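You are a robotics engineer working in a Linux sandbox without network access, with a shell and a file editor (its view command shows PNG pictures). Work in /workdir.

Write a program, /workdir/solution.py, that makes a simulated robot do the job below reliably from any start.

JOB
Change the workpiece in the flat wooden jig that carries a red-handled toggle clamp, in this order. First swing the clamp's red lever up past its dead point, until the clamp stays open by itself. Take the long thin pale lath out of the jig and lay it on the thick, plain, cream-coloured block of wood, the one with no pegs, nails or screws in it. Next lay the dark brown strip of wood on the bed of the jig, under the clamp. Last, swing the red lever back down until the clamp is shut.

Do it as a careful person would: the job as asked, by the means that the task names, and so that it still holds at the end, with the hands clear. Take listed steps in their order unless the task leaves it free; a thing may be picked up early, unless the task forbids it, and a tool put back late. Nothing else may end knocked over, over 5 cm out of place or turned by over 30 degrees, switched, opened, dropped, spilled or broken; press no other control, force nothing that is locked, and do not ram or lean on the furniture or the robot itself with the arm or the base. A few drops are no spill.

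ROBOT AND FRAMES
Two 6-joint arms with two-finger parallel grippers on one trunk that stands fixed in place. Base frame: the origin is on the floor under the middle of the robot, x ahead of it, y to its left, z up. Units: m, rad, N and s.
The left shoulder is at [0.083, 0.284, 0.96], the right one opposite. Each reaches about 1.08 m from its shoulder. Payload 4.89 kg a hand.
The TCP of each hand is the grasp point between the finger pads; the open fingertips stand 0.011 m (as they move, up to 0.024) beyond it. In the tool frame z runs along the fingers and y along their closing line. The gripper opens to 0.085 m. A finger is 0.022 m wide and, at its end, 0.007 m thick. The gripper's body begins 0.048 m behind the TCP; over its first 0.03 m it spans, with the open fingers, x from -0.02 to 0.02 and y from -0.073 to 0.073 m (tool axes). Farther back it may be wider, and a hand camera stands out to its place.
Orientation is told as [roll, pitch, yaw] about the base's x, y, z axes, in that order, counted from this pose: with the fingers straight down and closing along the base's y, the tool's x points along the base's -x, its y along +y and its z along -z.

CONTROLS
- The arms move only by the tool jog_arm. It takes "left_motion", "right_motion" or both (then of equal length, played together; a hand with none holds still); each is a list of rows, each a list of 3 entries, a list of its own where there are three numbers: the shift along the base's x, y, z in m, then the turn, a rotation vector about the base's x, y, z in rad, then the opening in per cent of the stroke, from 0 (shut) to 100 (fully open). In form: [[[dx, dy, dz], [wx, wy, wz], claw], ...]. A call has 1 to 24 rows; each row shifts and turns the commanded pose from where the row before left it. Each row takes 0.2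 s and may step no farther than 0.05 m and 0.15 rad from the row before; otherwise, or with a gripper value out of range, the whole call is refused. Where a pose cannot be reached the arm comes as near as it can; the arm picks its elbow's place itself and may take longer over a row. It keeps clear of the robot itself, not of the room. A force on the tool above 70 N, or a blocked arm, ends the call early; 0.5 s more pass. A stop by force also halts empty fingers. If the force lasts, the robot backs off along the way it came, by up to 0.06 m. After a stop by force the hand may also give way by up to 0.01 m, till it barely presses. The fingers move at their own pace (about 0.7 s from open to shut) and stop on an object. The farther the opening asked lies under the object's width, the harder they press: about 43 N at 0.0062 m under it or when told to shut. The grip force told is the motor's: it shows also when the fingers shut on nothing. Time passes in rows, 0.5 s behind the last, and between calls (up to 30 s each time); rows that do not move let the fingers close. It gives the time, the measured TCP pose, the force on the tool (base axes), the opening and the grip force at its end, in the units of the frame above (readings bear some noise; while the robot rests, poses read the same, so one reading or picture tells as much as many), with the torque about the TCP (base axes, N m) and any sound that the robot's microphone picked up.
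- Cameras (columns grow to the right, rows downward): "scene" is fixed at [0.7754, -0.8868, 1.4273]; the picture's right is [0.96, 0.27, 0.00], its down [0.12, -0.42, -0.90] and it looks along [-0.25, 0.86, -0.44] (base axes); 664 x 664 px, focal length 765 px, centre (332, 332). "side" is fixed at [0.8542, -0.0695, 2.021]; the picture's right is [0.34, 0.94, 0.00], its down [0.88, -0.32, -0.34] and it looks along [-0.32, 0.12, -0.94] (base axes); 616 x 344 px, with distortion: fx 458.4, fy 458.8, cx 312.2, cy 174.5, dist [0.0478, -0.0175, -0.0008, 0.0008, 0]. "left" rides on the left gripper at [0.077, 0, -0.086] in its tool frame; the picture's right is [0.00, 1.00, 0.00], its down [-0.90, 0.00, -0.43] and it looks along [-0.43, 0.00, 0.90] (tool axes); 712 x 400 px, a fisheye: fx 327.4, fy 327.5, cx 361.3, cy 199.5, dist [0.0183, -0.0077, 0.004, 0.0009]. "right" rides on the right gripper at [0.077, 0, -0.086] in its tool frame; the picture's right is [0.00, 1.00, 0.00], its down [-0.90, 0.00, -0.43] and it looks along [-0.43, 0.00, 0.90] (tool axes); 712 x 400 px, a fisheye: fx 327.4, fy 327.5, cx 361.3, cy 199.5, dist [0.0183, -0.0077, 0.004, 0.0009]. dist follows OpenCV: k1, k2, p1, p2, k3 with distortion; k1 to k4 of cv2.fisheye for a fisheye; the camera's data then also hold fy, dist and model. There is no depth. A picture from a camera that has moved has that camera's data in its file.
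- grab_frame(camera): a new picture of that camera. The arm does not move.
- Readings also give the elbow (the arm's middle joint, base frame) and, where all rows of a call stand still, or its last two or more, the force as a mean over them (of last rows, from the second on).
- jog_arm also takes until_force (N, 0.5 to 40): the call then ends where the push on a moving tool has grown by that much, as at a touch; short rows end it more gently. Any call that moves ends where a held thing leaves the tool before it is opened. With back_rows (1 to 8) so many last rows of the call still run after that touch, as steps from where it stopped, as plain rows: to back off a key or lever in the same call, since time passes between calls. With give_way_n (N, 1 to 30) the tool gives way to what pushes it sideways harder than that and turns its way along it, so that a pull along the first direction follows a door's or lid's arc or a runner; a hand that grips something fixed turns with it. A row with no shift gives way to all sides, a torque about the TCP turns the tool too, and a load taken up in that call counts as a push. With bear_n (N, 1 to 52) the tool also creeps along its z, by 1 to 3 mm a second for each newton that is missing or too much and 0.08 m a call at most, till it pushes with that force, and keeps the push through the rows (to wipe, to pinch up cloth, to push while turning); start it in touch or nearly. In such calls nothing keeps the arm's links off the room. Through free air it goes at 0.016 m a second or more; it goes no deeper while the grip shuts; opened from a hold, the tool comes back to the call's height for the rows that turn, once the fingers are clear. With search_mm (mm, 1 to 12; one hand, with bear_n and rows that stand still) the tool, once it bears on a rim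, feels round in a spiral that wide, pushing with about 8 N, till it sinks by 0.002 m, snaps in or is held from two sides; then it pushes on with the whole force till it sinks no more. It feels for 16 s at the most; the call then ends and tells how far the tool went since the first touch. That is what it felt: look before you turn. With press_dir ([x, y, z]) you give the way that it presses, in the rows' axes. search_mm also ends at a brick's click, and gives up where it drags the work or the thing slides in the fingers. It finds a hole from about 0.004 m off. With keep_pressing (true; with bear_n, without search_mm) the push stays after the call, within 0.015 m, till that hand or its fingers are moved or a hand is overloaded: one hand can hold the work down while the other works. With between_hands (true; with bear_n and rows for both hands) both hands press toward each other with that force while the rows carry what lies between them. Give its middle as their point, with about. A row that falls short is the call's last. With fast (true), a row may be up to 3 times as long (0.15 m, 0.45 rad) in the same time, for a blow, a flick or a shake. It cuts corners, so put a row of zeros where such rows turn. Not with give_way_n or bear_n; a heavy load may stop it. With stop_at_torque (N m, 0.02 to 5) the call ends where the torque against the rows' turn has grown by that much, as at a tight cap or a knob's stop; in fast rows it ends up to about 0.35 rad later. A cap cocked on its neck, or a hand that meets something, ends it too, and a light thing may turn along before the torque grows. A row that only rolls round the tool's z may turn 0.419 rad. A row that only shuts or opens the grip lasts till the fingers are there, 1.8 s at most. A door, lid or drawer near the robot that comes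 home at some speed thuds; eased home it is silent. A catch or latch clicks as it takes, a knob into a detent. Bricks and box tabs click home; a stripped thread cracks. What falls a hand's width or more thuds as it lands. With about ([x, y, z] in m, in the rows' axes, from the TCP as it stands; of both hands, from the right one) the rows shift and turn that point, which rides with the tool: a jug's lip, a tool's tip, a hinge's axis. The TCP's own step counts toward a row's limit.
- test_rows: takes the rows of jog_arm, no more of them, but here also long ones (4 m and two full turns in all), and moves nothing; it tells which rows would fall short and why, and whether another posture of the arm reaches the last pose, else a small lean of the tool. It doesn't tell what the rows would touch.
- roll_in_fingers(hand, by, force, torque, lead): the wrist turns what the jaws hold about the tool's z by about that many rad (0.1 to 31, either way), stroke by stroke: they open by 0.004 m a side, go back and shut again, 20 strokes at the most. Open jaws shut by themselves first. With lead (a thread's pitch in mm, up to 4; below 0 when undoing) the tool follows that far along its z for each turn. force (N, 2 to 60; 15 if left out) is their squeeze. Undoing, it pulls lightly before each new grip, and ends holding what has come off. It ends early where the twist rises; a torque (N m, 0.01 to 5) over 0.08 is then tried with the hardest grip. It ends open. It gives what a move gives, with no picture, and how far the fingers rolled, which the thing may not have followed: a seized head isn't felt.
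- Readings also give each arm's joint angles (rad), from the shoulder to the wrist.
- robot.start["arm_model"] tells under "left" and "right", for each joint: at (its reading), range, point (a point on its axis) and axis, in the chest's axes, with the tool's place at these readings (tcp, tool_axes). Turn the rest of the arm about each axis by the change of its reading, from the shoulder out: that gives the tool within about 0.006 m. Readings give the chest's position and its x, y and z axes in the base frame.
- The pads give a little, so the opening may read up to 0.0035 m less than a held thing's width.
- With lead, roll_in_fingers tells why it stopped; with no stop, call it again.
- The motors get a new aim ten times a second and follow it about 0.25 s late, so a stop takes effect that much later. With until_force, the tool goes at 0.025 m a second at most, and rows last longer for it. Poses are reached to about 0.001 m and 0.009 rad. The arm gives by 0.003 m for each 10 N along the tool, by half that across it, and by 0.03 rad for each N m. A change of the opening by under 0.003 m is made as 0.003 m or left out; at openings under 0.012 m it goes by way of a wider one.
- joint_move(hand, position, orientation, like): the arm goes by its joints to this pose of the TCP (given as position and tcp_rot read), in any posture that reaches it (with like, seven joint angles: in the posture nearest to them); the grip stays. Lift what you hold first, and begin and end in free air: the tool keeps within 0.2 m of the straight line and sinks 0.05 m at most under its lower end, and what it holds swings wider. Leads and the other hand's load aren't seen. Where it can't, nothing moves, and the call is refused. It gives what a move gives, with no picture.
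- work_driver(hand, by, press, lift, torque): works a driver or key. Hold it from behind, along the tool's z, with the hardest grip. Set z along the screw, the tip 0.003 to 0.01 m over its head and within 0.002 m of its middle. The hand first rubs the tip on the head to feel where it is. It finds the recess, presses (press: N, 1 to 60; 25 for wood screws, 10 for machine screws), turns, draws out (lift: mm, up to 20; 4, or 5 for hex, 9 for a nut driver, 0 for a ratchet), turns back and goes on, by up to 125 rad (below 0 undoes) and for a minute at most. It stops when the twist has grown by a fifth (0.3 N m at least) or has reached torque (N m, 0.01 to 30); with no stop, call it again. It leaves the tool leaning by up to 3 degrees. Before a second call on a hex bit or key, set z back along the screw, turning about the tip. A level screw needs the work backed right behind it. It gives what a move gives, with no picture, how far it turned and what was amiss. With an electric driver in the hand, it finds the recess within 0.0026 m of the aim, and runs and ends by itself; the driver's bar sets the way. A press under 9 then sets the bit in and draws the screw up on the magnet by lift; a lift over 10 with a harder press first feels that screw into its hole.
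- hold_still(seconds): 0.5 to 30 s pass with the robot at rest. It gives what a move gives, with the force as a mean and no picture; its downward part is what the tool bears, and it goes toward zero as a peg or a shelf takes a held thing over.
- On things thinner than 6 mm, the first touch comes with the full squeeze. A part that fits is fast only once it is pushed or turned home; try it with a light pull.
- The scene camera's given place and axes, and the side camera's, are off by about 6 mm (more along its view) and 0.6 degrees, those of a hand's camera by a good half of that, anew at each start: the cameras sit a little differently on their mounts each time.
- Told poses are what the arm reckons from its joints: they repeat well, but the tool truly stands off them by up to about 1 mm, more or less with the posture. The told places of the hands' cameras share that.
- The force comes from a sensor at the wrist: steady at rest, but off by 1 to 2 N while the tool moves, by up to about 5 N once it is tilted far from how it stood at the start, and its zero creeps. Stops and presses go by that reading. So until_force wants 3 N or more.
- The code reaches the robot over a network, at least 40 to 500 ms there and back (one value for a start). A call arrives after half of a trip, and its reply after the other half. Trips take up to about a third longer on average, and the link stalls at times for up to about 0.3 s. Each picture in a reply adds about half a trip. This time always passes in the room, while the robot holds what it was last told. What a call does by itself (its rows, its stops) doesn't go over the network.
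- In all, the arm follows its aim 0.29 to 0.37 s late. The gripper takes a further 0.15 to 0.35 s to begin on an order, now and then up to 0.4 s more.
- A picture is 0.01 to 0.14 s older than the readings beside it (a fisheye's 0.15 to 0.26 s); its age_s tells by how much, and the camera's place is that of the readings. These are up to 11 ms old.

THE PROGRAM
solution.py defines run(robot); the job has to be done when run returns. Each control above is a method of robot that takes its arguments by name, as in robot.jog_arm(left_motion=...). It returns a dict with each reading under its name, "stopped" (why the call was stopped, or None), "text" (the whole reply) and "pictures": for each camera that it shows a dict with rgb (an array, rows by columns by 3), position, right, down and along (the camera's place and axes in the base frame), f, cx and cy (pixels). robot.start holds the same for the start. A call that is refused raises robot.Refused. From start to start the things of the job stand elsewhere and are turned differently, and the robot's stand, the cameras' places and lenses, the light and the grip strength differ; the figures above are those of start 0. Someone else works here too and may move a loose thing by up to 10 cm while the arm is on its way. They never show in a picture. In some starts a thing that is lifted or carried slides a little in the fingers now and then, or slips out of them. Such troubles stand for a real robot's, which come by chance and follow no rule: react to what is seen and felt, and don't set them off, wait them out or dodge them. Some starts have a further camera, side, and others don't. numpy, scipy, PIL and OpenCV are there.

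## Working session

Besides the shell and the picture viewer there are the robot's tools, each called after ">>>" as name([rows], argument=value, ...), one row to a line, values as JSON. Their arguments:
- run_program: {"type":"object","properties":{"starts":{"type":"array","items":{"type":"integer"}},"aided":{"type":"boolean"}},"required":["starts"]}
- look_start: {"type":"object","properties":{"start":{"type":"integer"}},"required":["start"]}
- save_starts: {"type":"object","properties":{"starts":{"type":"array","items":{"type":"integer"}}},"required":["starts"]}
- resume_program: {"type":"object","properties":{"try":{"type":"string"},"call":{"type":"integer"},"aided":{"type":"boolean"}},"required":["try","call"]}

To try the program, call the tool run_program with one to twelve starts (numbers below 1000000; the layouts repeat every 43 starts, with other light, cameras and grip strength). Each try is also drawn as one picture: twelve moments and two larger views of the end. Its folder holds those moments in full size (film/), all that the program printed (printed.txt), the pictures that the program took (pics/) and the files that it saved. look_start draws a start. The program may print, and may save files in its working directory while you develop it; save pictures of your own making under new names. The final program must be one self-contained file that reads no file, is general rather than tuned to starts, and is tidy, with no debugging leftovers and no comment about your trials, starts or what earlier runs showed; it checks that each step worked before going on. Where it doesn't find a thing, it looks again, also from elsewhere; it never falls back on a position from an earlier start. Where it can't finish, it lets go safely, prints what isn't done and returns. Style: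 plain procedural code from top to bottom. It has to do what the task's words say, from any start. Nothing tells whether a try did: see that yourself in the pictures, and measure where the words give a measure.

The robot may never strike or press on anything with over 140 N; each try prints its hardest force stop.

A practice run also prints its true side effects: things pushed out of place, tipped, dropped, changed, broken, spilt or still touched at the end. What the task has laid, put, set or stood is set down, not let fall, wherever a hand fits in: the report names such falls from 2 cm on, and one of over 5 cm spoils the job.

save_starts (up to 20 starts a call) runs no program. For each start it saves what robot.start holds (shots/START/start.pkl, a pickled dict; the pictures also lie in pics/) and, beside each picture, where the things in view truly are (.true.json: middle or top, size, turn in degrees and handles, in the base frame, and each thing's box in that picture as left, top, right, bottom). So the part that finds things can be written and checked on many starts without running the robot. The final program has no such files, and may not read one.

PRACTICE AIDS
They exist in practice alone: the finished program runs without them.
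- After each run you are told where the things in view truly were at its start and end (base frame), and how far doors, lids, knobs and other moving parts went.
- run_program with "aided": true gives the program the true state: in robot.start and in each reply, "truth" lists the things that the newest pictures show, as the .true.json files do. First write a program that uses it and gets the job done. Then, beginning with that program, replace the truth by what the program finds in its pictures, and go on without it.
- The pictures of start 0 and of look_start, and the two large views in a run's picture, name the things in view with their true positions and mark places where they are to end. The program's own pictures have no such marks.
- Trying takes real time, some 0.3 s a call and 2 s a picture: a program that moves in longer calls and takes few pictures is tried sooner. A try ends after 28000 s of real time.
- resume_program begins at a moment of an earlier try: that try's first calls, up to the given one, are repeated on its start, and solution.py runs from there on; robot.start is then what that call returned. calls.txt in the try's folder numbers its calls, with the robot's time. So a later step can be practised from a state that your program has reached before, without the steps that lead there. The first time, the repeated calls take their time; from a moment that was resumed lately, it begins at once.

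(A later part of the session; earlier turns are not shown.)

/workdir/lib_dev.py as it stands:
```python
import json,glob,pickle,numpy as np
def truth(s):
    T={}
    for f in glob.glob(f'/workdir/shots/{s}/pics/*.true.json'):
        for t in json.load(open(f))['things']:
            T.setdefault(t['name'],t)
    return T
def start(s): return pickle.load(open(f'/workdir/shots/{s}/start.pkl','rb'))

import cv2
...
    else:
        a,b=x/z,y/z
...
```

View /workdir/pics/m_scene.png

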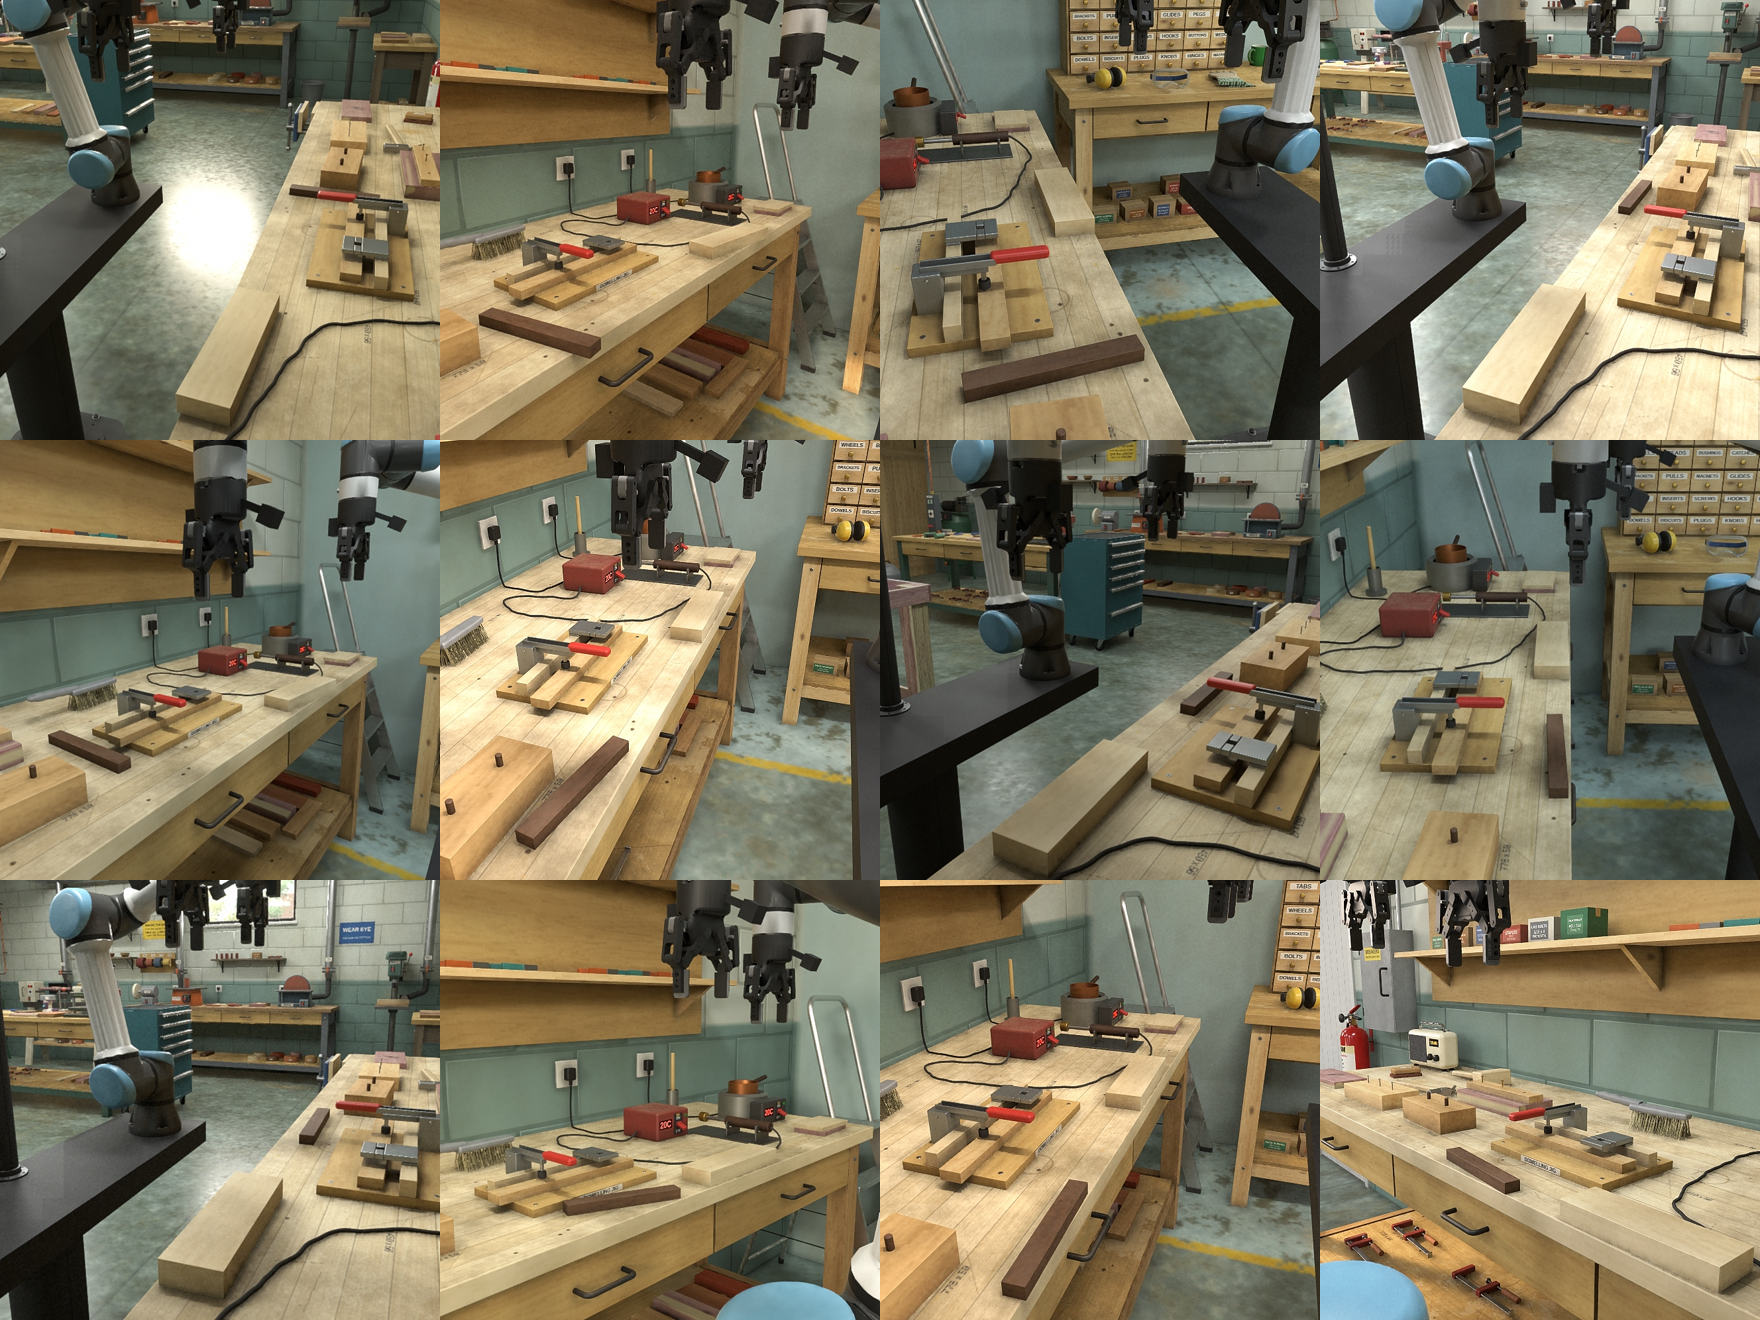

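```bash
cd /workdir && cat >> lib_dev.py <<'EOF'

import cv2
def project(cam,P):
    P=np.atleast_2d(np.asarray(P,float))-np.asarray(cam['position'])
    x=P@np.asarray(cam['right']); y=P@np.asarray(cam['down']); z=P@np.asarray(cam['along'])
    fy=cam.get('fy',cam['f'])
    if cam.get('model')=='fisheye':
        r=np.hypot(x,y); th=np.arctan2(r,z); k=cam['dist']
        td=th*(1+k[0]*th**2+k[1]*th**4+k[2]*th**6+k[3]*th**8)
        s=td/np.maximum(r,1e-9); a,b=x*s,y*s
    else:
        a,b=x/z,y/z
        if 'dist' in cam:
            k1,k2,p1,p2,k3=cam['dist']; r2=a*a+b*b; g=1+k1*r2+k2*r2**2+k3*r2**3
            a,b=a*g+2*p1*a*b+p2*(r2+2*a*a), b*g+p1*(r2+2*b*b)+2*p2*a*b
    return np.stack([cam['cx']+cam['f']*a,cam['cy']+fy*b],1)
EOF
python3 -c "
from lib_dev import *
from PIL import Image
W=Image.new('RGB',(1800,1350))
for i,s in enumerate([2,6,7,17,19,22,27,31,20]):
    c=start(s)['pictures']['scene']; p=np.array(truth(s)['toggle clamp lever']['pivot'])+[-0.08,-0.06,-0.03]
    u,v=project(c,p)[0]
    im=Image.fromarray(c['rgb']).crop((int(u-130),int(v-90),int(u+130),int(v+105))).resize((600,450),Image.LANCZOS)
    W.paste(im,((i%3)*600,(i//3)*450))
W.save('pics/m_jig.png')
"
```

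```text
(no output)
```

View /workdir/pics/m_jig.png

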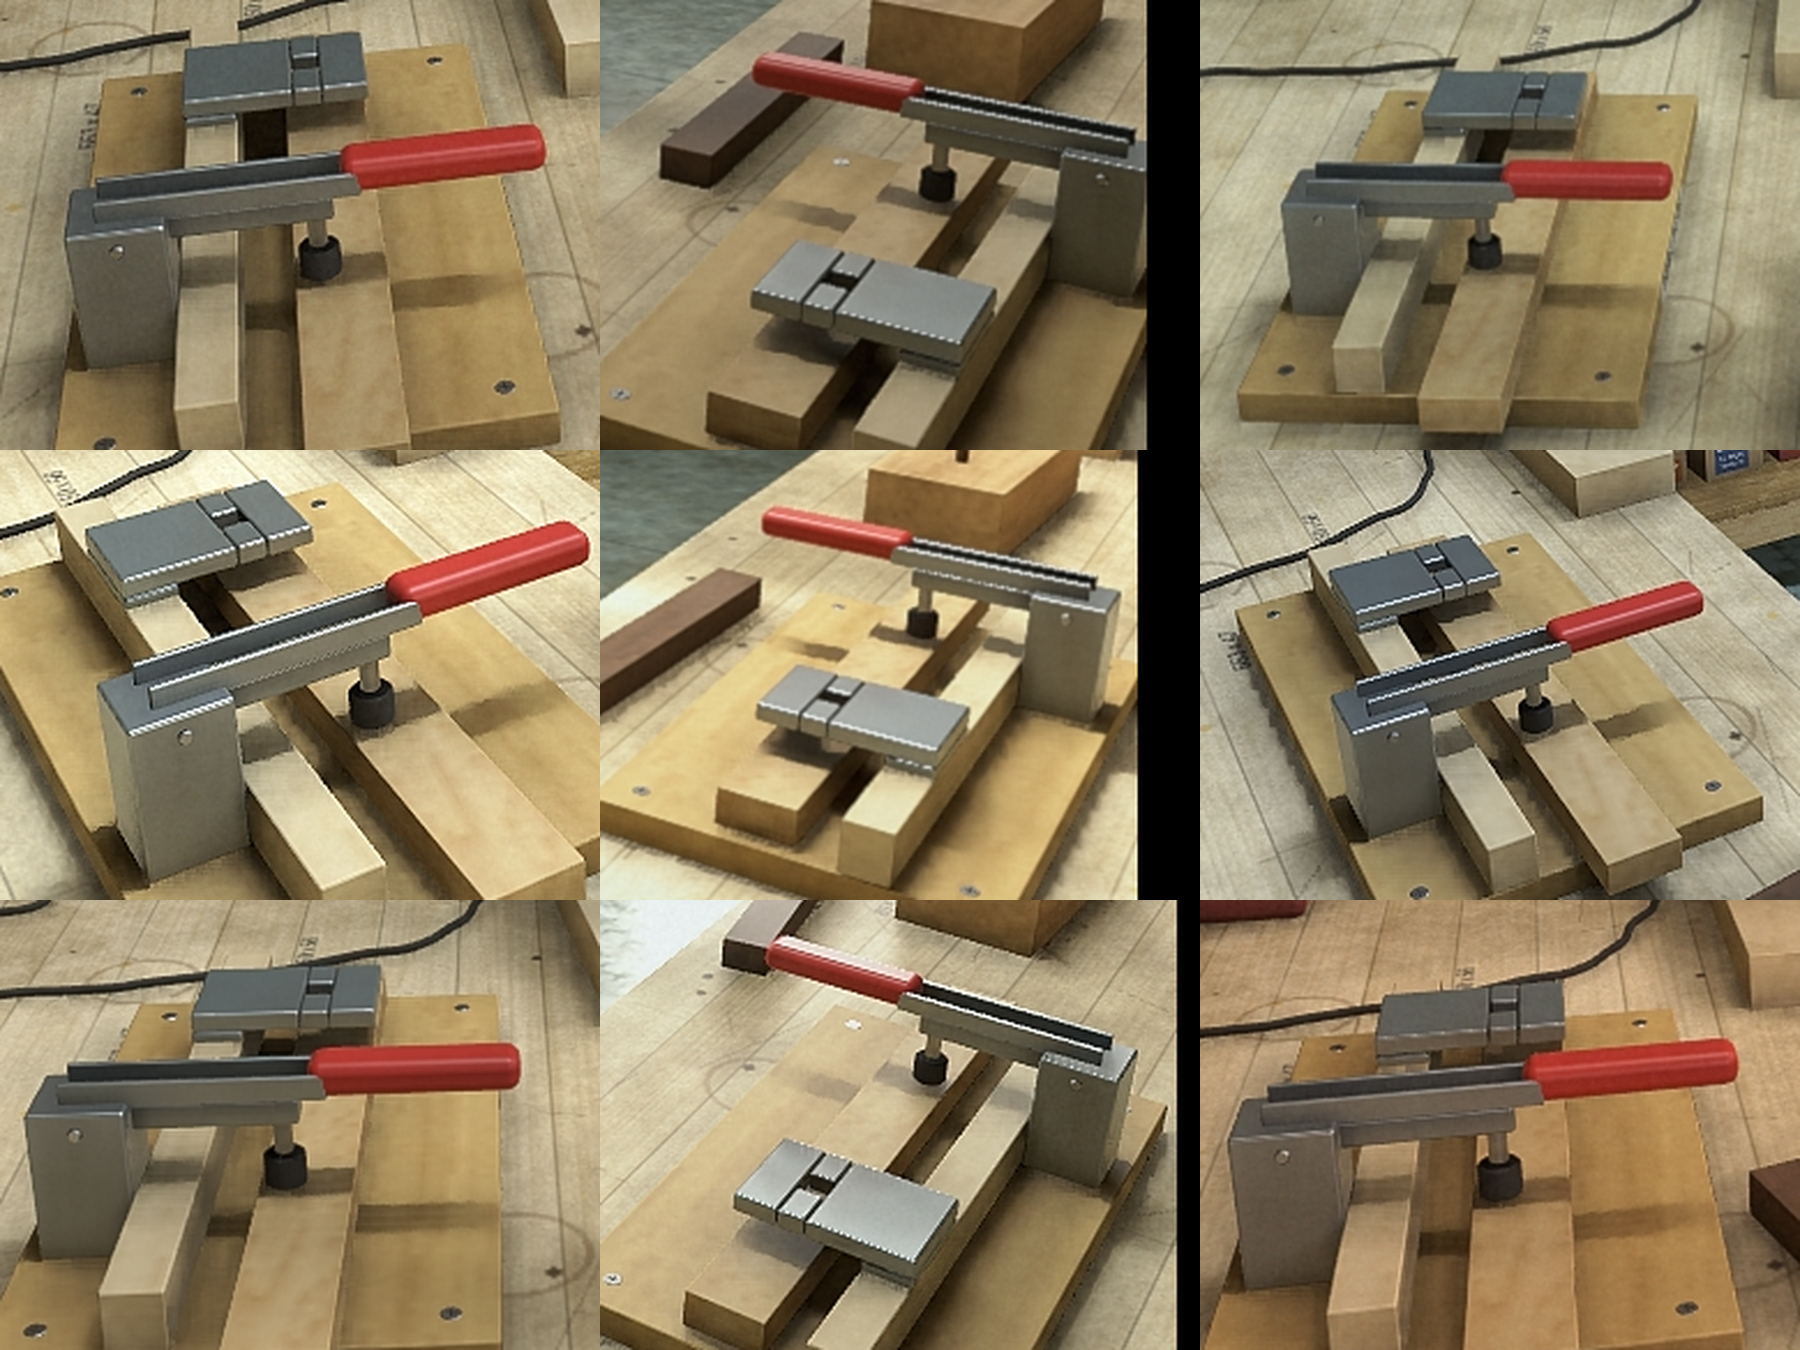

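```bash
cd /workdir && cat > head_explore.py <<'EOF'
import numpy as np, pickle
from scipy.spatial.transform import Rotation as Rot
DOWN = np.diag([-1., 1., -1.])
S = {}
def rv(v): return Rot.from_rotvec(v).as_matrix()
def ori(yaw=0, pitch=0):
    return rv([0,0,yaw]) @ rv([0,-pitch,0]) @ DOWN
def pose(h):
    r = S['r']
    return np.array(r[h+'_position']), Rot.from_euler('xyz', r[h+'_tcp_rot']).as_matrix() @ DOWN
def show(tag, h):
    r = S['r']
    print(tag, 't', r['clock'], 'p', r[h+'_position'], 'rot', r[h+'_tcp_rot'], 'F', r[h+'_force'], 'T', r[h+'_ft_torque'], 'o', r[h+'_opening'], 'g', r[h+'_finger_force'], 'stop', r['stopped'], r.get('sound'))
def jog(robot, h, rows, **kw):
    for i in range(0, len(rows), 24):
        S['r'] = robot.jog_arm(**{h+'_motion': rows[i:i+24]}, **kw)
        if S['r']['stopped']: break
    return S['r']
def go(robot, h, p, R=None, claw=None, step=0.04, **kw):
    p0, R0 = pose(h)
    if R is None: R = R0
    if claw is not None: S[h] = claw
    w = Rot.from_matrix(R @ R0.T).as_rotvec(); d = np.asarray(p) - p0
    n = int(max(1, np.ceil(np.linalg.norm(d)/step), np.ceil(np.linalg.norm(w)/0.13)))
    return jog(robot, h, [[(d/n).tolist(), (w/n).tolist(), S.get(h, 100)]]*n, **kw)
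def grip(robot, h, claw):
    S[h] = claw
    return jog(robot, h, [[[0,0,0],[0,0,0],claw]])
def thing(r, name):
    for t in r['truth']:
        if t['name'] == name: return t
EOF
cat head_explore.py > solution.py; cat >> solution.py <<'EOF'
def run(robot):
    S['r'] = robot.start
    print(type(robot.start['truth']), robot.start['truth'])
    T = robot.start['truth']
    if isinstance(T, dict): T = T['things']
    P = np.array([t for t in T if t['name']=='toggle clamp lever'][0]['pivot'])
    h='left'
    r = go(robot, h, P+[-0.2,-0.06,0.25], ori())
    print(r['text']); print(list(r), list(r.get('pictures',{})))
    r = robot.grab_frame(camera='left'); print(r['text']); print(list(r))
    print(robot.test_rows(left_motion=[[[0.4,0,0],[0,0,0],100]]))
    print(robot.test_rows(left_motion=[[[0.02,0,0],[0,0,0],100]]))
    go(robot, h, P+[-0.12,-0.06,0.12], ori()); show('a',h)
    robot.grab_frame(camera='left')
    go(robot, h, P+[-0.2,-0.07,0.12], ori(0,0.7)); show('b',h)
    go(robot, h, P+[-0.2,-0.07,0.07], ori(0,0.7)); show('b',h)
    robot.grab_frame(camera='left')
    H = np.array([-0.145,0,0.015]); R = ori(0,0.7)
    go(robot, h, P+H-0.08*R[:,2], R, 50); show('pre',h)
    robot.grab_frame(camera='left')
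    go(robot, h, P+H, R, step=0.02); show('at',h)
    grip(robot,h,0); show('grip',h)
    robot.grab_frame(camera='left')
    a=0
    for b in [2,4,6,8,10,13,16,20,25,30,40,50,60,70,75,78,80]:
        d = rv([0,np.radians(b),0])@H - rv([0,np.radians(a),0])@H; a=b
        r = jog(robot,h,[[(d/2).tolist(),[0,0,0],0]]*2); show(b,h)
        if 'sound' in r['text'] or 'hear' in r['text']: print(r['text'])
        if r['stopped']: break
    r=robot.grab_frame(camera='scene'); print(r['truth'])
    grip(robot,h,50); show('open',h)
    go(robot,h,pose(h)[0]-0.08*R[:,2]); 
    r=robot.grab_frame(camera='scene'); print(r['truth'])
    robot.grab_frame(camera='left')
EOF
```

```text
(no output)
```

>>> run_program(starts=[2], aided=true)

```text
start 2: the program ran to its end; ended at 46 s after 36 calls; force stops 0; side effects: none; picture: runs/003_start2/film.png
truly, at the start (base frame, m): toggle clamp lever middle [0.714, 0.1, 0.97], turned to -0.0 degrees (shut 0.0, open 80.0); pine lath middle [0.74, 0.04, 0.908], turned -90.0 degrees; maple rail middle [0.571, -0.242, 0.897], turned 91.0 degrees; walnut offcut middle [0.666, 0.262, 0.891], turned 5.0 degrees; dowelling jig bed top [0.743, 0.02, 0.898], turned -90.0 degrees
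truly, at the end (base frame, m): toggle clamp lever middle [0.822, 0.1, 1.071], turned to 80.0 degrees (shut 0.0, open 80.0); pine lath middle [0.74, 0.04, 0.908], turned -90.0 degrees; maple rail middle [0.571, -0.242, 0.897], turned 91.0 degrees; walnut offcut middle [0.666, 0.262, 0.891], turned 5.0 degrees; dowelling jig bed top [0.743, 0.02, 0.898], turned -90.0 degrees; toggle clamp pad middle [0.757, 0.1, 1.001], slid to -0.0 (shut 0.0, open 0.005); toggle clamp arm middle [0.801, 0.1, 0.988], turned to 49.5 degrees (shut 0.0, open 49.0); bench brush middle [1.048, 0.099, 0.919], turned -86.0 degrees; right joint dowel middle [0.686, 0.42, 0.943], slid to 0.0 (shut 0.0, open 0.019); joinery bench middle drawer middle [0.734, 0.12, 0.739], slid to 0.0 (shut 0.0, open 0.315)
truly, parts that move: toggle clamp lever turns from 0 (shut) to 80 (open) degrees: -0 at the start, -0 to 80 on the way, 80 at the end; toggle clamp arm turns from 0 (shut) to 49 (open) degrees: -0 at the start, -0.5 to 49.5 on the way, 49.5 at the end; toggle clamp pad slides from 0 (shut) to 5 (open) mm: -0 at the start, -0 to -0 on the way, -0 at the end; joinery bench middle drawer slides from 0 (shut) to 315 (open) mm: 0 at the start, 0 to 0 on the way, 0 at the end; right joint dowel slides from 0 (shut) to 19 (open) mm: 0 at the start, 0 to 0 on the way, 0 at the end; left joint dowel slides from 0 (shut) to 19 (open) mm: 0 at the start, 0 to 0 on the way, 0 at the end; middle cleat screw slides from 0 (shut) to 20 (open) mm: 20 at the start, 20 to 20 on the way, 20 at the end
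ench brush', 'centre': [1.048, 0.099, 0.919], 'size': [0.284, 0.036, 0.078], 'yaw': -86.0, 'tilt': 0, 'foot_top_z': [0.88, 0.958], 'handles': [[1.042, 0.184, 0.943]]}, {'name': 'joinery bench middle drawer', 'centre': [0.734, 0.12, 0.739], 'handles': [[0.522, 0.12, 0.769]], 'moves': 'slides', 'axis': [-1.0, 0.0, 0.0], 'now': 0.0, 'shut_open': [0.0, 0.315]}, {'name': 'right joint dowel', 'centre': [0.686, 0.42, 0.943], 'moves': 'slides', 'axis': [0.0, 0.0, -1.0], 'now': 0.0, 'shut_open': [0.0, 0.019]}, {'name': 'pegged oak joint', 'centre': [0.688, 0.47, 0.907], 'size': [0.22, 0.1, 0.055], 'yaw': -93.0, 'tilt': 0, 'foot_top_z': [0.88, 0.935]}, {'name': 'middle cleat screw', 'centre': [0.918, 0.5, 0.953], 'moves': 'slides', 'axis': [0.0, 0.0, 1.0], 'now': 0.02, 'shut_open': [0.0, 0.02]}]
open t 43.9 p [0.8102, 0.0993, 1.1032] rot [0.003, -0.681, -0.002] F [-2.6, -2.8, 0.9] T [0.29, -0.17, 0.29] o 0.0428 g 0.1 stop None None
[{'name': 'toggle clamp lever', 'centre': [0.822, 0.1, 1.071], 'handles': [[0.819, 0.1, 1.096]], 'moves': 'turns', 'axis': [0.0, 1.0, 0.0], 'pivot': [0.828, 0.1, 0.956], 'now': 80.0, 'shut_open': [0.0, 80.0]}, {'name': 'pine lath', 'centre': [0.74, 0.04, 0.908], 'size': [0.36, 0.04, 0.02], 'yaw': -90.0, 'tilt': 0, 'foot_top_z': [0.898, 0.918]}, {'name': 'maple rail', 'centre': [0.571, -0.242, 0.897], 'size': [0.28, 0.08, 0.035], 'yaw': 91.0, 'tilt': 0, 'foot_top_z': [0.88, 0.915]}, {'name': 'walnut offcut', 'centre': [0.666, 0.262, 0.891], 'size': [0.239, 0.032, 0.022], 'yaw': 5.0, 'tilt': 0, 'foot_top_z': [0.88, 0.902]}, {'name': 'dowelling jig bed', 'top': [0.743, 0.02, 0.898], 'size': [0.32, 0.08], 'yaw': -90.0}, {'name': 'toggle clamp pad', 'centre': [0.757, 0.1, 1.001], 'moves': 'slides', 'axis': [0.76, 0.0, 0.65], 'now': -0.0, 'shut_open': [0.0, 0.005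]}, {'name': 'toggle clamp arm', 'centre': [0.801, 0.1, 0.988], 'moves': 'turns', 'axis': [0.0, 1.0, 0.0], 'pivot': [0.828, 0.1, 0.956], 'now': 49.5, 'shut_open': [0.0, 49.0]}, {'name': 'bench brush', 'centre': [1.048, 0.099, 0.919], 'size': [0.284, 0.036, 0.078], 'yaw': -86.0, 'tilt': 0, 'foot_top_z': [0.88, 0.958], 'handles': [[1.042, 0.184, 0.943]]}, {'name': 'right joint dowel', 'centre': [0.686, 0.42, 0.943], 'moves': 'slides', 'axis': [0.0, 0.0, -1.0], 'now': 0.0, 'shut_open': [0.0, 0.019]}, {'name': 'joinery bench middle drawer', 'centre': [0.734, 0.12, 0.739], 'handles': [[0.522, 0.12, 0.769]], 'moves': 'slides', 'axis': [-1.0, 0.0, 0.0], 'now': 0.0, 'shut_open': [0.0, 0.315]}]
```

```bash
cd /workdir && ls runs/003_start2 runs/003_start2/pics; cut -c1-420 runs/003_start2/printed.txt | head -90; head -8 runs/003_start2/calls.txt | cut -c1-200
```

```text
runs/003_start2:
calls.txt
film
film.png
pics
printed.txt
solution.py

runs/003_start2/pics:
000_left.json
000_left.png
000_right.json
000_right.png
000_scene.json
000_scene.png
000_side.json
000_side.png
002_left.json
002_left.png
007_left.json
007_left.png
010_left.json
010_left.png
013_left.json
013_left.png
016_left.json
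016_left.png
039_scene.json
039_scene.png
042_scene.json
042_scene.png
043_left.json
043_left.png
<class 'list'> [{'name': 'toggle clamp lever', 'centre': [0.714, 0.1, 0.97], 'handles': [[0.688, 0.1, 0.971]], 'moves': 'turns', 'axis': [0.0, 1.0, 0.0], 'pivot': [0.828, 0.1, 0.956], 'now': -0.0, 'shut_open': [0.0, 80.0]}, {'name': 'pine lath', 'centre': [0.74, 0.04, 0.908], 'size': [0.36, 0.04, 0.02], 'yaw': -90.0, 'tilt': 0, 'foot_top_z': [0.898, 0.918]}, {'name': 'maple rail', 'centre': [0.571, -0.242, 0.897], 's
clock: 2.5
left_position: [0.6274, 0.0398, 1.2059]
left_tcp_rot: [0.001, 0.001, -0.002]
left_force: [0.2, 0.3, 0.0]
left_ft_torque: [-0.05, 0.04, 0.02]
left_opening: 0.0851
left_finger_force: 0.1
left_joint angles: [0.393, 0.473, 0.0, 0.813, 1.285, 1.571, 0.393]
left_elbow: [0.2361, 0.3389, 1.3381]
right_position: [0.4559, -0.1301, 1.2351]
right_tcp_rot: [0.0, 0.0, -0.002]
right_force: [0.0, 0.0, -0.2]
right_ft_torque: [0.0, -0.01, 0.01]
right_opening: 0.0851
right_finger_force: 0.1
right_joint angles: [0.356, -0.021, 0.0, 1.354, 1.335, 1.573, 0.358]
right_elbow: [0.0491, -0.4169, 1.3849]
left joints allow a turn about the tool's z of: [3.316, -2.618]
chest position: [-0.0001, -0.0002, 0.96]
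chest axes: [[1.0, -0.0001, -0.0001], [0.0001, 1.0, 0.0001], [0.0001, -0.0001, 1.0]]
['stopped', 'text', 'clock', 'left_position', 'left_tcp_rot', 'left_force', 'left_ft_torque', 'left_opening', 'left_finger_force', 'left_joint angles', 'left_elbow', 'right_position', 'right_tcp_rot', 'right_force', 'right_ft_torque', 'right_opening', 'right_finger_force', 'right_joint angles', 'right_elbow', "left joints allow a turn about the tool's z of", 'chest position', 'chest axes', 'truth', 'pictures'] []
taken
['stopped', 'text', 'taken', 'truth', 'pictures']
{'stopped': None, 'text': 'left hand would fall short: row 1 (row 1: joint 3 at its end (1 is at the shoulder); short by 0.3 m and 0.0 rad; no clear posture reaches the last pose from here)', 'left hand would fall short': 'row 1 (row 1: joint 3 at its end (1 is at the shoulder); short by 0.3 m and 0.0 rad; no clear posture reaches the last pose from here)', 'truth': [{'name': 'toggle clamp lever', 'centre': [0.714, 0
{'stopped': None, 'text': 'every row is in reach', 'every row is in reach': '', 'truth': [{'name': 'toggle clamp lever', 'centre': [0.714, 0.1, 0.97], 'handles': [[0.688, 0.1, 0.971]], 'moves': 'turns', 'axis': [0.0, 1.0, 0.0], 'pivot': [0.828, 0.1, 0.956], 'now': -0.0, 'shut_open': [0.0, 80.0]}, {'name': 'pine lath', 'centre': [0.74, 0.04, 0.908], 'size': [0.36, 0.04, 0.02], 'yaw': -90.0, 'tilt': 0, 'foot_top_z': [0
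a t 5.3 p [0.709, 0.0405, 1.0759] rot [0.0, 0.001, -0.002] F [0.1, 0.6, 0.7] T [-0.07, 0.01, 0.02] o 0.0851 g 0.2 stop None None
b t 7.9 p [0.6277, 0.0303, 1.0765] rot [-0.007, -0.7, 0.005] F [-2.6, -2.9, 1.5] T [0.33, -0.12, 0.29] o 0.0851 g 0.1 stop None None
b t 9.3 p [0.628, 0.0293, 1.0262] rot [0.005, -0.7, -0.002] F [-2.2, -3.3, 1.3] T [0.36, -0.09, 0.36] o 0.0851 g 0.0 stop None None
pre t 11.8 p [0.6317, 0.1, 1.0321] rot [-0.008, -0.7, 0.005] F [-3.3, -3.5, 1.0] T [0.38, -0.23, 0.36] o 0.0424 g 0.0 stop None None
at t 14.1 p [0.683, 0.1001, 0.9705] rot [0.004, -0.702, -0.002] F [-2.3, -2.8, 1.8] T [0.29, -0.04, 0.29] o 0.0424 g 0.0 stop None None
grip t 16.5 p [0.6829, 0.0996, 0.9704] rot [0.002, -0.702, -0.002] F [-3.0, -4.9, 1.4] T [0.08, -0.09, 0.27] o 0.022 g 27.6 stop None None
2 t 18.4 p [0.6831, 0.0997, 0.9736] rot [0.002, -0.697, -0.004] F [-2.0, -6.6, -1.7] T [0.3, -0.09, 0.26] o 0.022 g 27.8 stop None None
4 t 19.7 p [0.6835, 0.0996, 0.9784] rot [0.002, -0.695, -0.003] F [-4.3, -5.7, -1.6] T [0.27, -0.08, 0.23] o 0.022 g 27.6 stop None None
6 t 21.1 p [0.6845, 0.0995, 0.9842] rot [0.002, -0.696, -0.003] F [-4.5, -5.7, -1.6] T [0.38, -0.1, 0.29] o 0.022 g 28.1 stop None None
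8 t 22.5 p [0.6855, 0.0997, 0.9891] rot [0.002, -0.696, -0.003] F [-4.4, -5.5, -1.4] T [0.28, -0.08, 0.22] o 0.022 g 27.6 stop None None
10 t 23.9 p [0.6866, 0.0997, 0.9943] rot [0.002, -0.696, -0.003] F [-5.0, -5.4, -0.9] T [0.28, -0.06, 0.25] o 0.022 g 28.1 stop None None
13 t 25.3 p [0.6884, 0.0995, 1.0009] rot [0.003, -0.695, -0.004] F [-6.5, -4.7, -0.5] T [0.34, -0.08, 0.3] o 0.022 g 27.4 stop None None
16 t 26.7 p [0.6914, 0.0997, 1.0089] rot [0.003, -0.696, -0.004] F [-5.8, -4.3, -0.7] T [0.3, -0.05, 0.29] o 0.022 g 27.7 stop None None
20 t 28.1 p [0.695, 0.0996, 1.0174] rot [0.002, -0.688, -0.004] F [-6.7, -4.3, -2.1] T [0.29, 0.1, 0.25] o 0.022 g 28.3 stop None None
25 t 29.5 p [0.7005, 0.0994, 1.0284] rot [0.002, -0.677, -0.003] F [-8.4, -4.4, -3.2] T [0.34, 0.46, 0.3] o 0.022 g 27.9 stop None None
30 t 30.9 p [0.7077, 0.0997, 1.0399] rot [0.002, -0.687, -0.004] F [-8.6, -4.2, -0.2] T [0.13, 0.17, 0.16] o 0.022 g 27.8 stop None None
40 t 32.2 p [0.7256, 0.0995, 1.0592] rot [0.0, -0.696, -0.002] F [-5.0, -5.4, -0.6] T [0.31, -0.07, 0.31] o 0.022 g 27.5 stop None None
50 t 33.6 p [0.7462, 0.0998, 1.0738] rot [0.003, -0.695, -0.003] F [-2.7, -5.4, -5.1] T [0.33, -0.06, 0.27] o 0.022 g 27.7 stop None None
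60 t 35.0 p [0.7683, 0.0995, 1.084] rot [0.004, -0.686, -0.005] F [-0.6, -5.8, -12.8] T [0.27, 0.17, 0.24] o 0.022 g 27.5 stop None None
70 t 36.4 p [0.7919, 0.0996, 1.0897] rot [0.004, -0.677, -0.005] F [-2.7, -6.4, -18.5] T [0.33, 0.22, 0.26] o 0.022 g 27.4 stop None None
75 t 37.8 p [0.7993, 0.0995, 1.0977] rot [0.003, -0.679, -0.002] F [-20.4, -3.4, -12.7] T [0.32, 0.22, 0.38] o 0.022 g 28.2 stop None None
78 t 39.2 p [0.8059, 0.0994, 1.1014] rot [0.003, -0.683, -0.002] F [-22.9, -1.6, -6.9] T [0.31, 0.27, 0.36] o 0.022 g 27.3 stop None None
80 t 40.6 p [0.8098, 0.0994, 1.1029] rot [0.002, -0.683, -0.002] F [-23.7, -1.2, -5.0] T [0.26, 0.27, 0.33] o 0.022 g 27.7 stop None None
[{'name': 'toggle clamp lever', 'centre': [0.822, 0.1, 1.071], 'handles': [[0.819, 0.1, 1.096]], 'moves': 'turns', 'axis': [0.0, 1.0, 0.0], 'pivot': [0.828, 0.1, 0.956], 'now': 80.0, 'shut_open': [0.0, 80.0]}, {'name': 'pine lath', 'centre': [0.74, 0.04, 0.908], 'size': [0.36, 0.04, 0.02], 'yaw': -90.0, 'tilt': 0, 'foot_top_z': [0.898, 0.918]}, {'name': 'maple rail', 'centre': [0.571, -0.242, 0.897], 'size': [0.28, 0
open t 43.9 p [0.8102, 0.0993, 1.1032] rot [0.003, -0.681, -0.002] F [-2.6, -2.8, 0.9] T [0.29, -0.17, 0.29] o 0.0428 g 0.1 stop None None
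[{'name': 'toggle clamp lever', 'centre': [0.822, 0.1, 1.071], 'handles': [[0.819, 0.1, 1.096]], 'moves': 'turns', 'axis': [0.0, 1.0, 0.0], 'pivot': [0.828, 0.1, 0.956], 'now': 80.0, 'shut_open': [0.0, 80.0]}, {'name': 'pine lath', 'centre': [0.74, 0.04, 0.908], 'size': [0.36, 0.04, 0.02], 'yaw': -90.0, 'tilt': 0, 'foot_top_z': [0.898, 0.918]}, {'name': 'maple rail', 'centre': [0.571, -0.242, 0.897], 'size': [0.28, 0
1 2.5 s jog_arm
2 2.8 s grab_frame
3 3.2 s test_rows
4 3.5 s test_rows
5 5.3 s jog_arm
6 5.6 s grab_frame
7 7.9 s jog_arm
8 9.3 s jog_arm
```

```bash
cd /workdir && python3 -c "
from PIL import Image
fs=['002_left','007_left','010_left','013_left','016_left','043_left']
W=Image.new('RGB',(712*2,400*3))
for i,f in enumerate(fs): W.paste(Image.open(f'runs/003_start2/pics/{f}.png'),((i%2)*712,(i//2)*400))
W.save('pics/m.png')
"; cat runs/003_start2/pics/002_left.json
```

```text
{"position": [0.5518, 0.0398, 1.2919], "right": [0.0024, 1.0, -0.0002], "down": [0.9028, -0.0021, 0.43], "along": [0.43, -0.0013, -0.9028], "f": 327.4, "cx": 361.3, "cy": 199.5, "fy": 327.5, "dist": [0.0183, -0.0077, 0.004, 0.0009], "model": "fisheye", "age_s": 0.231}
```

View /workdir/pics/m.png

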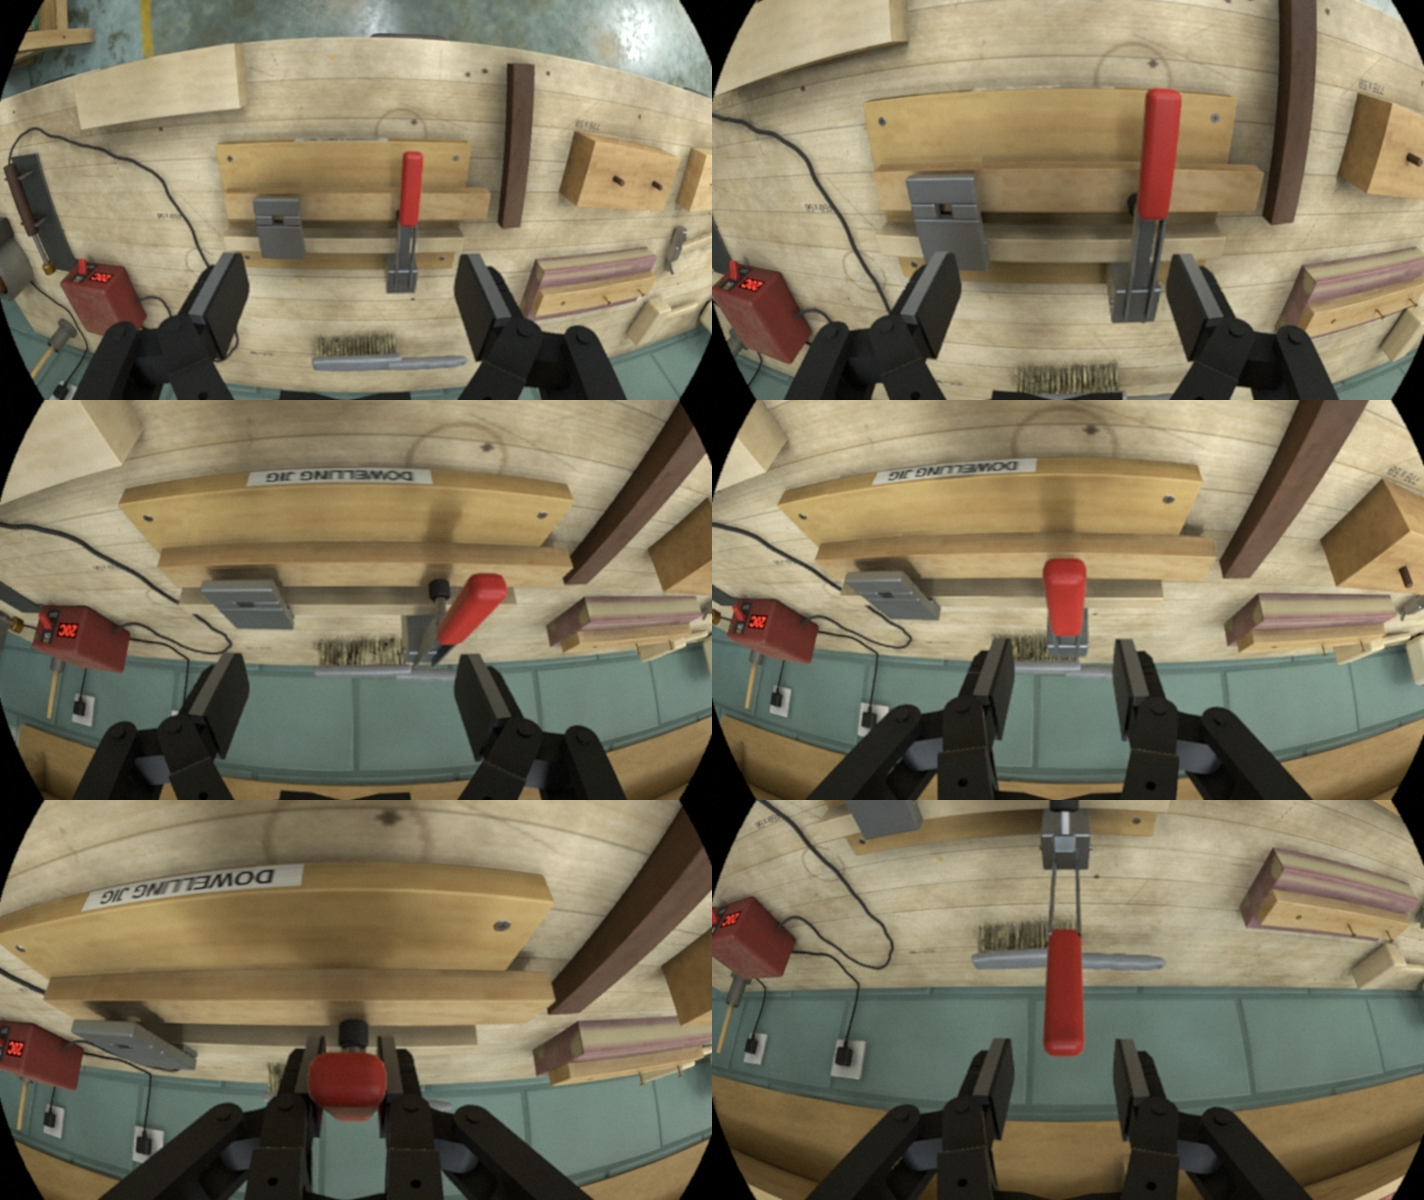

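View /workdir/runs/003_start2/pics/039_scene.png

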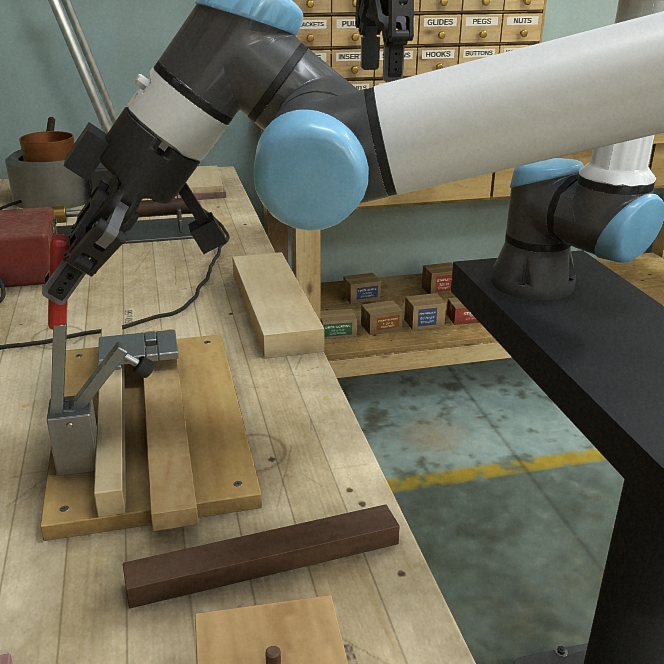

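```bash
cd /workdir && cat head_explore.py > solution.py; cat >> solution.py <<'EOF'
def run(robot):
    S['r'] = robot.start
    q=np.pi/2
    go(robot,'right',[0.36,-0.45,1.25],ori())
    for p,y,t in [((0.54,0.30,1.20),0,0),((0.58,0.15,1.12),0,0.4),((0.68,0.16,1.18),-q,0),((0.62,0.02,1.16),0,-0.25),((0.68,0.10,1.12),q,0)]:
        go(robot,'left',p,ori(y,t)); show('L','left'); robot.hold_still(seconds=0.5)
        robot.grab_frame(camera='left')
    go(robot,'left',[0.36,0.45,1.25],ori())
    for p,y,t in [((0.52,-0.30,1.20),0,0),((0.52,-0.15,1.12),0,0.4),((0.60,-0.10,1.18),-q,0),((0.58,-0.05,1.16),0,-0.25),((0.60,-0.28,1.12),q,0)]:
        go(robot,'right',p,ori(y,t)); show('R','right'); robot.hold_still(seconds=0.5)
        robot.grab_frame(camera='right')
EOF
```

```text
(no output)
```

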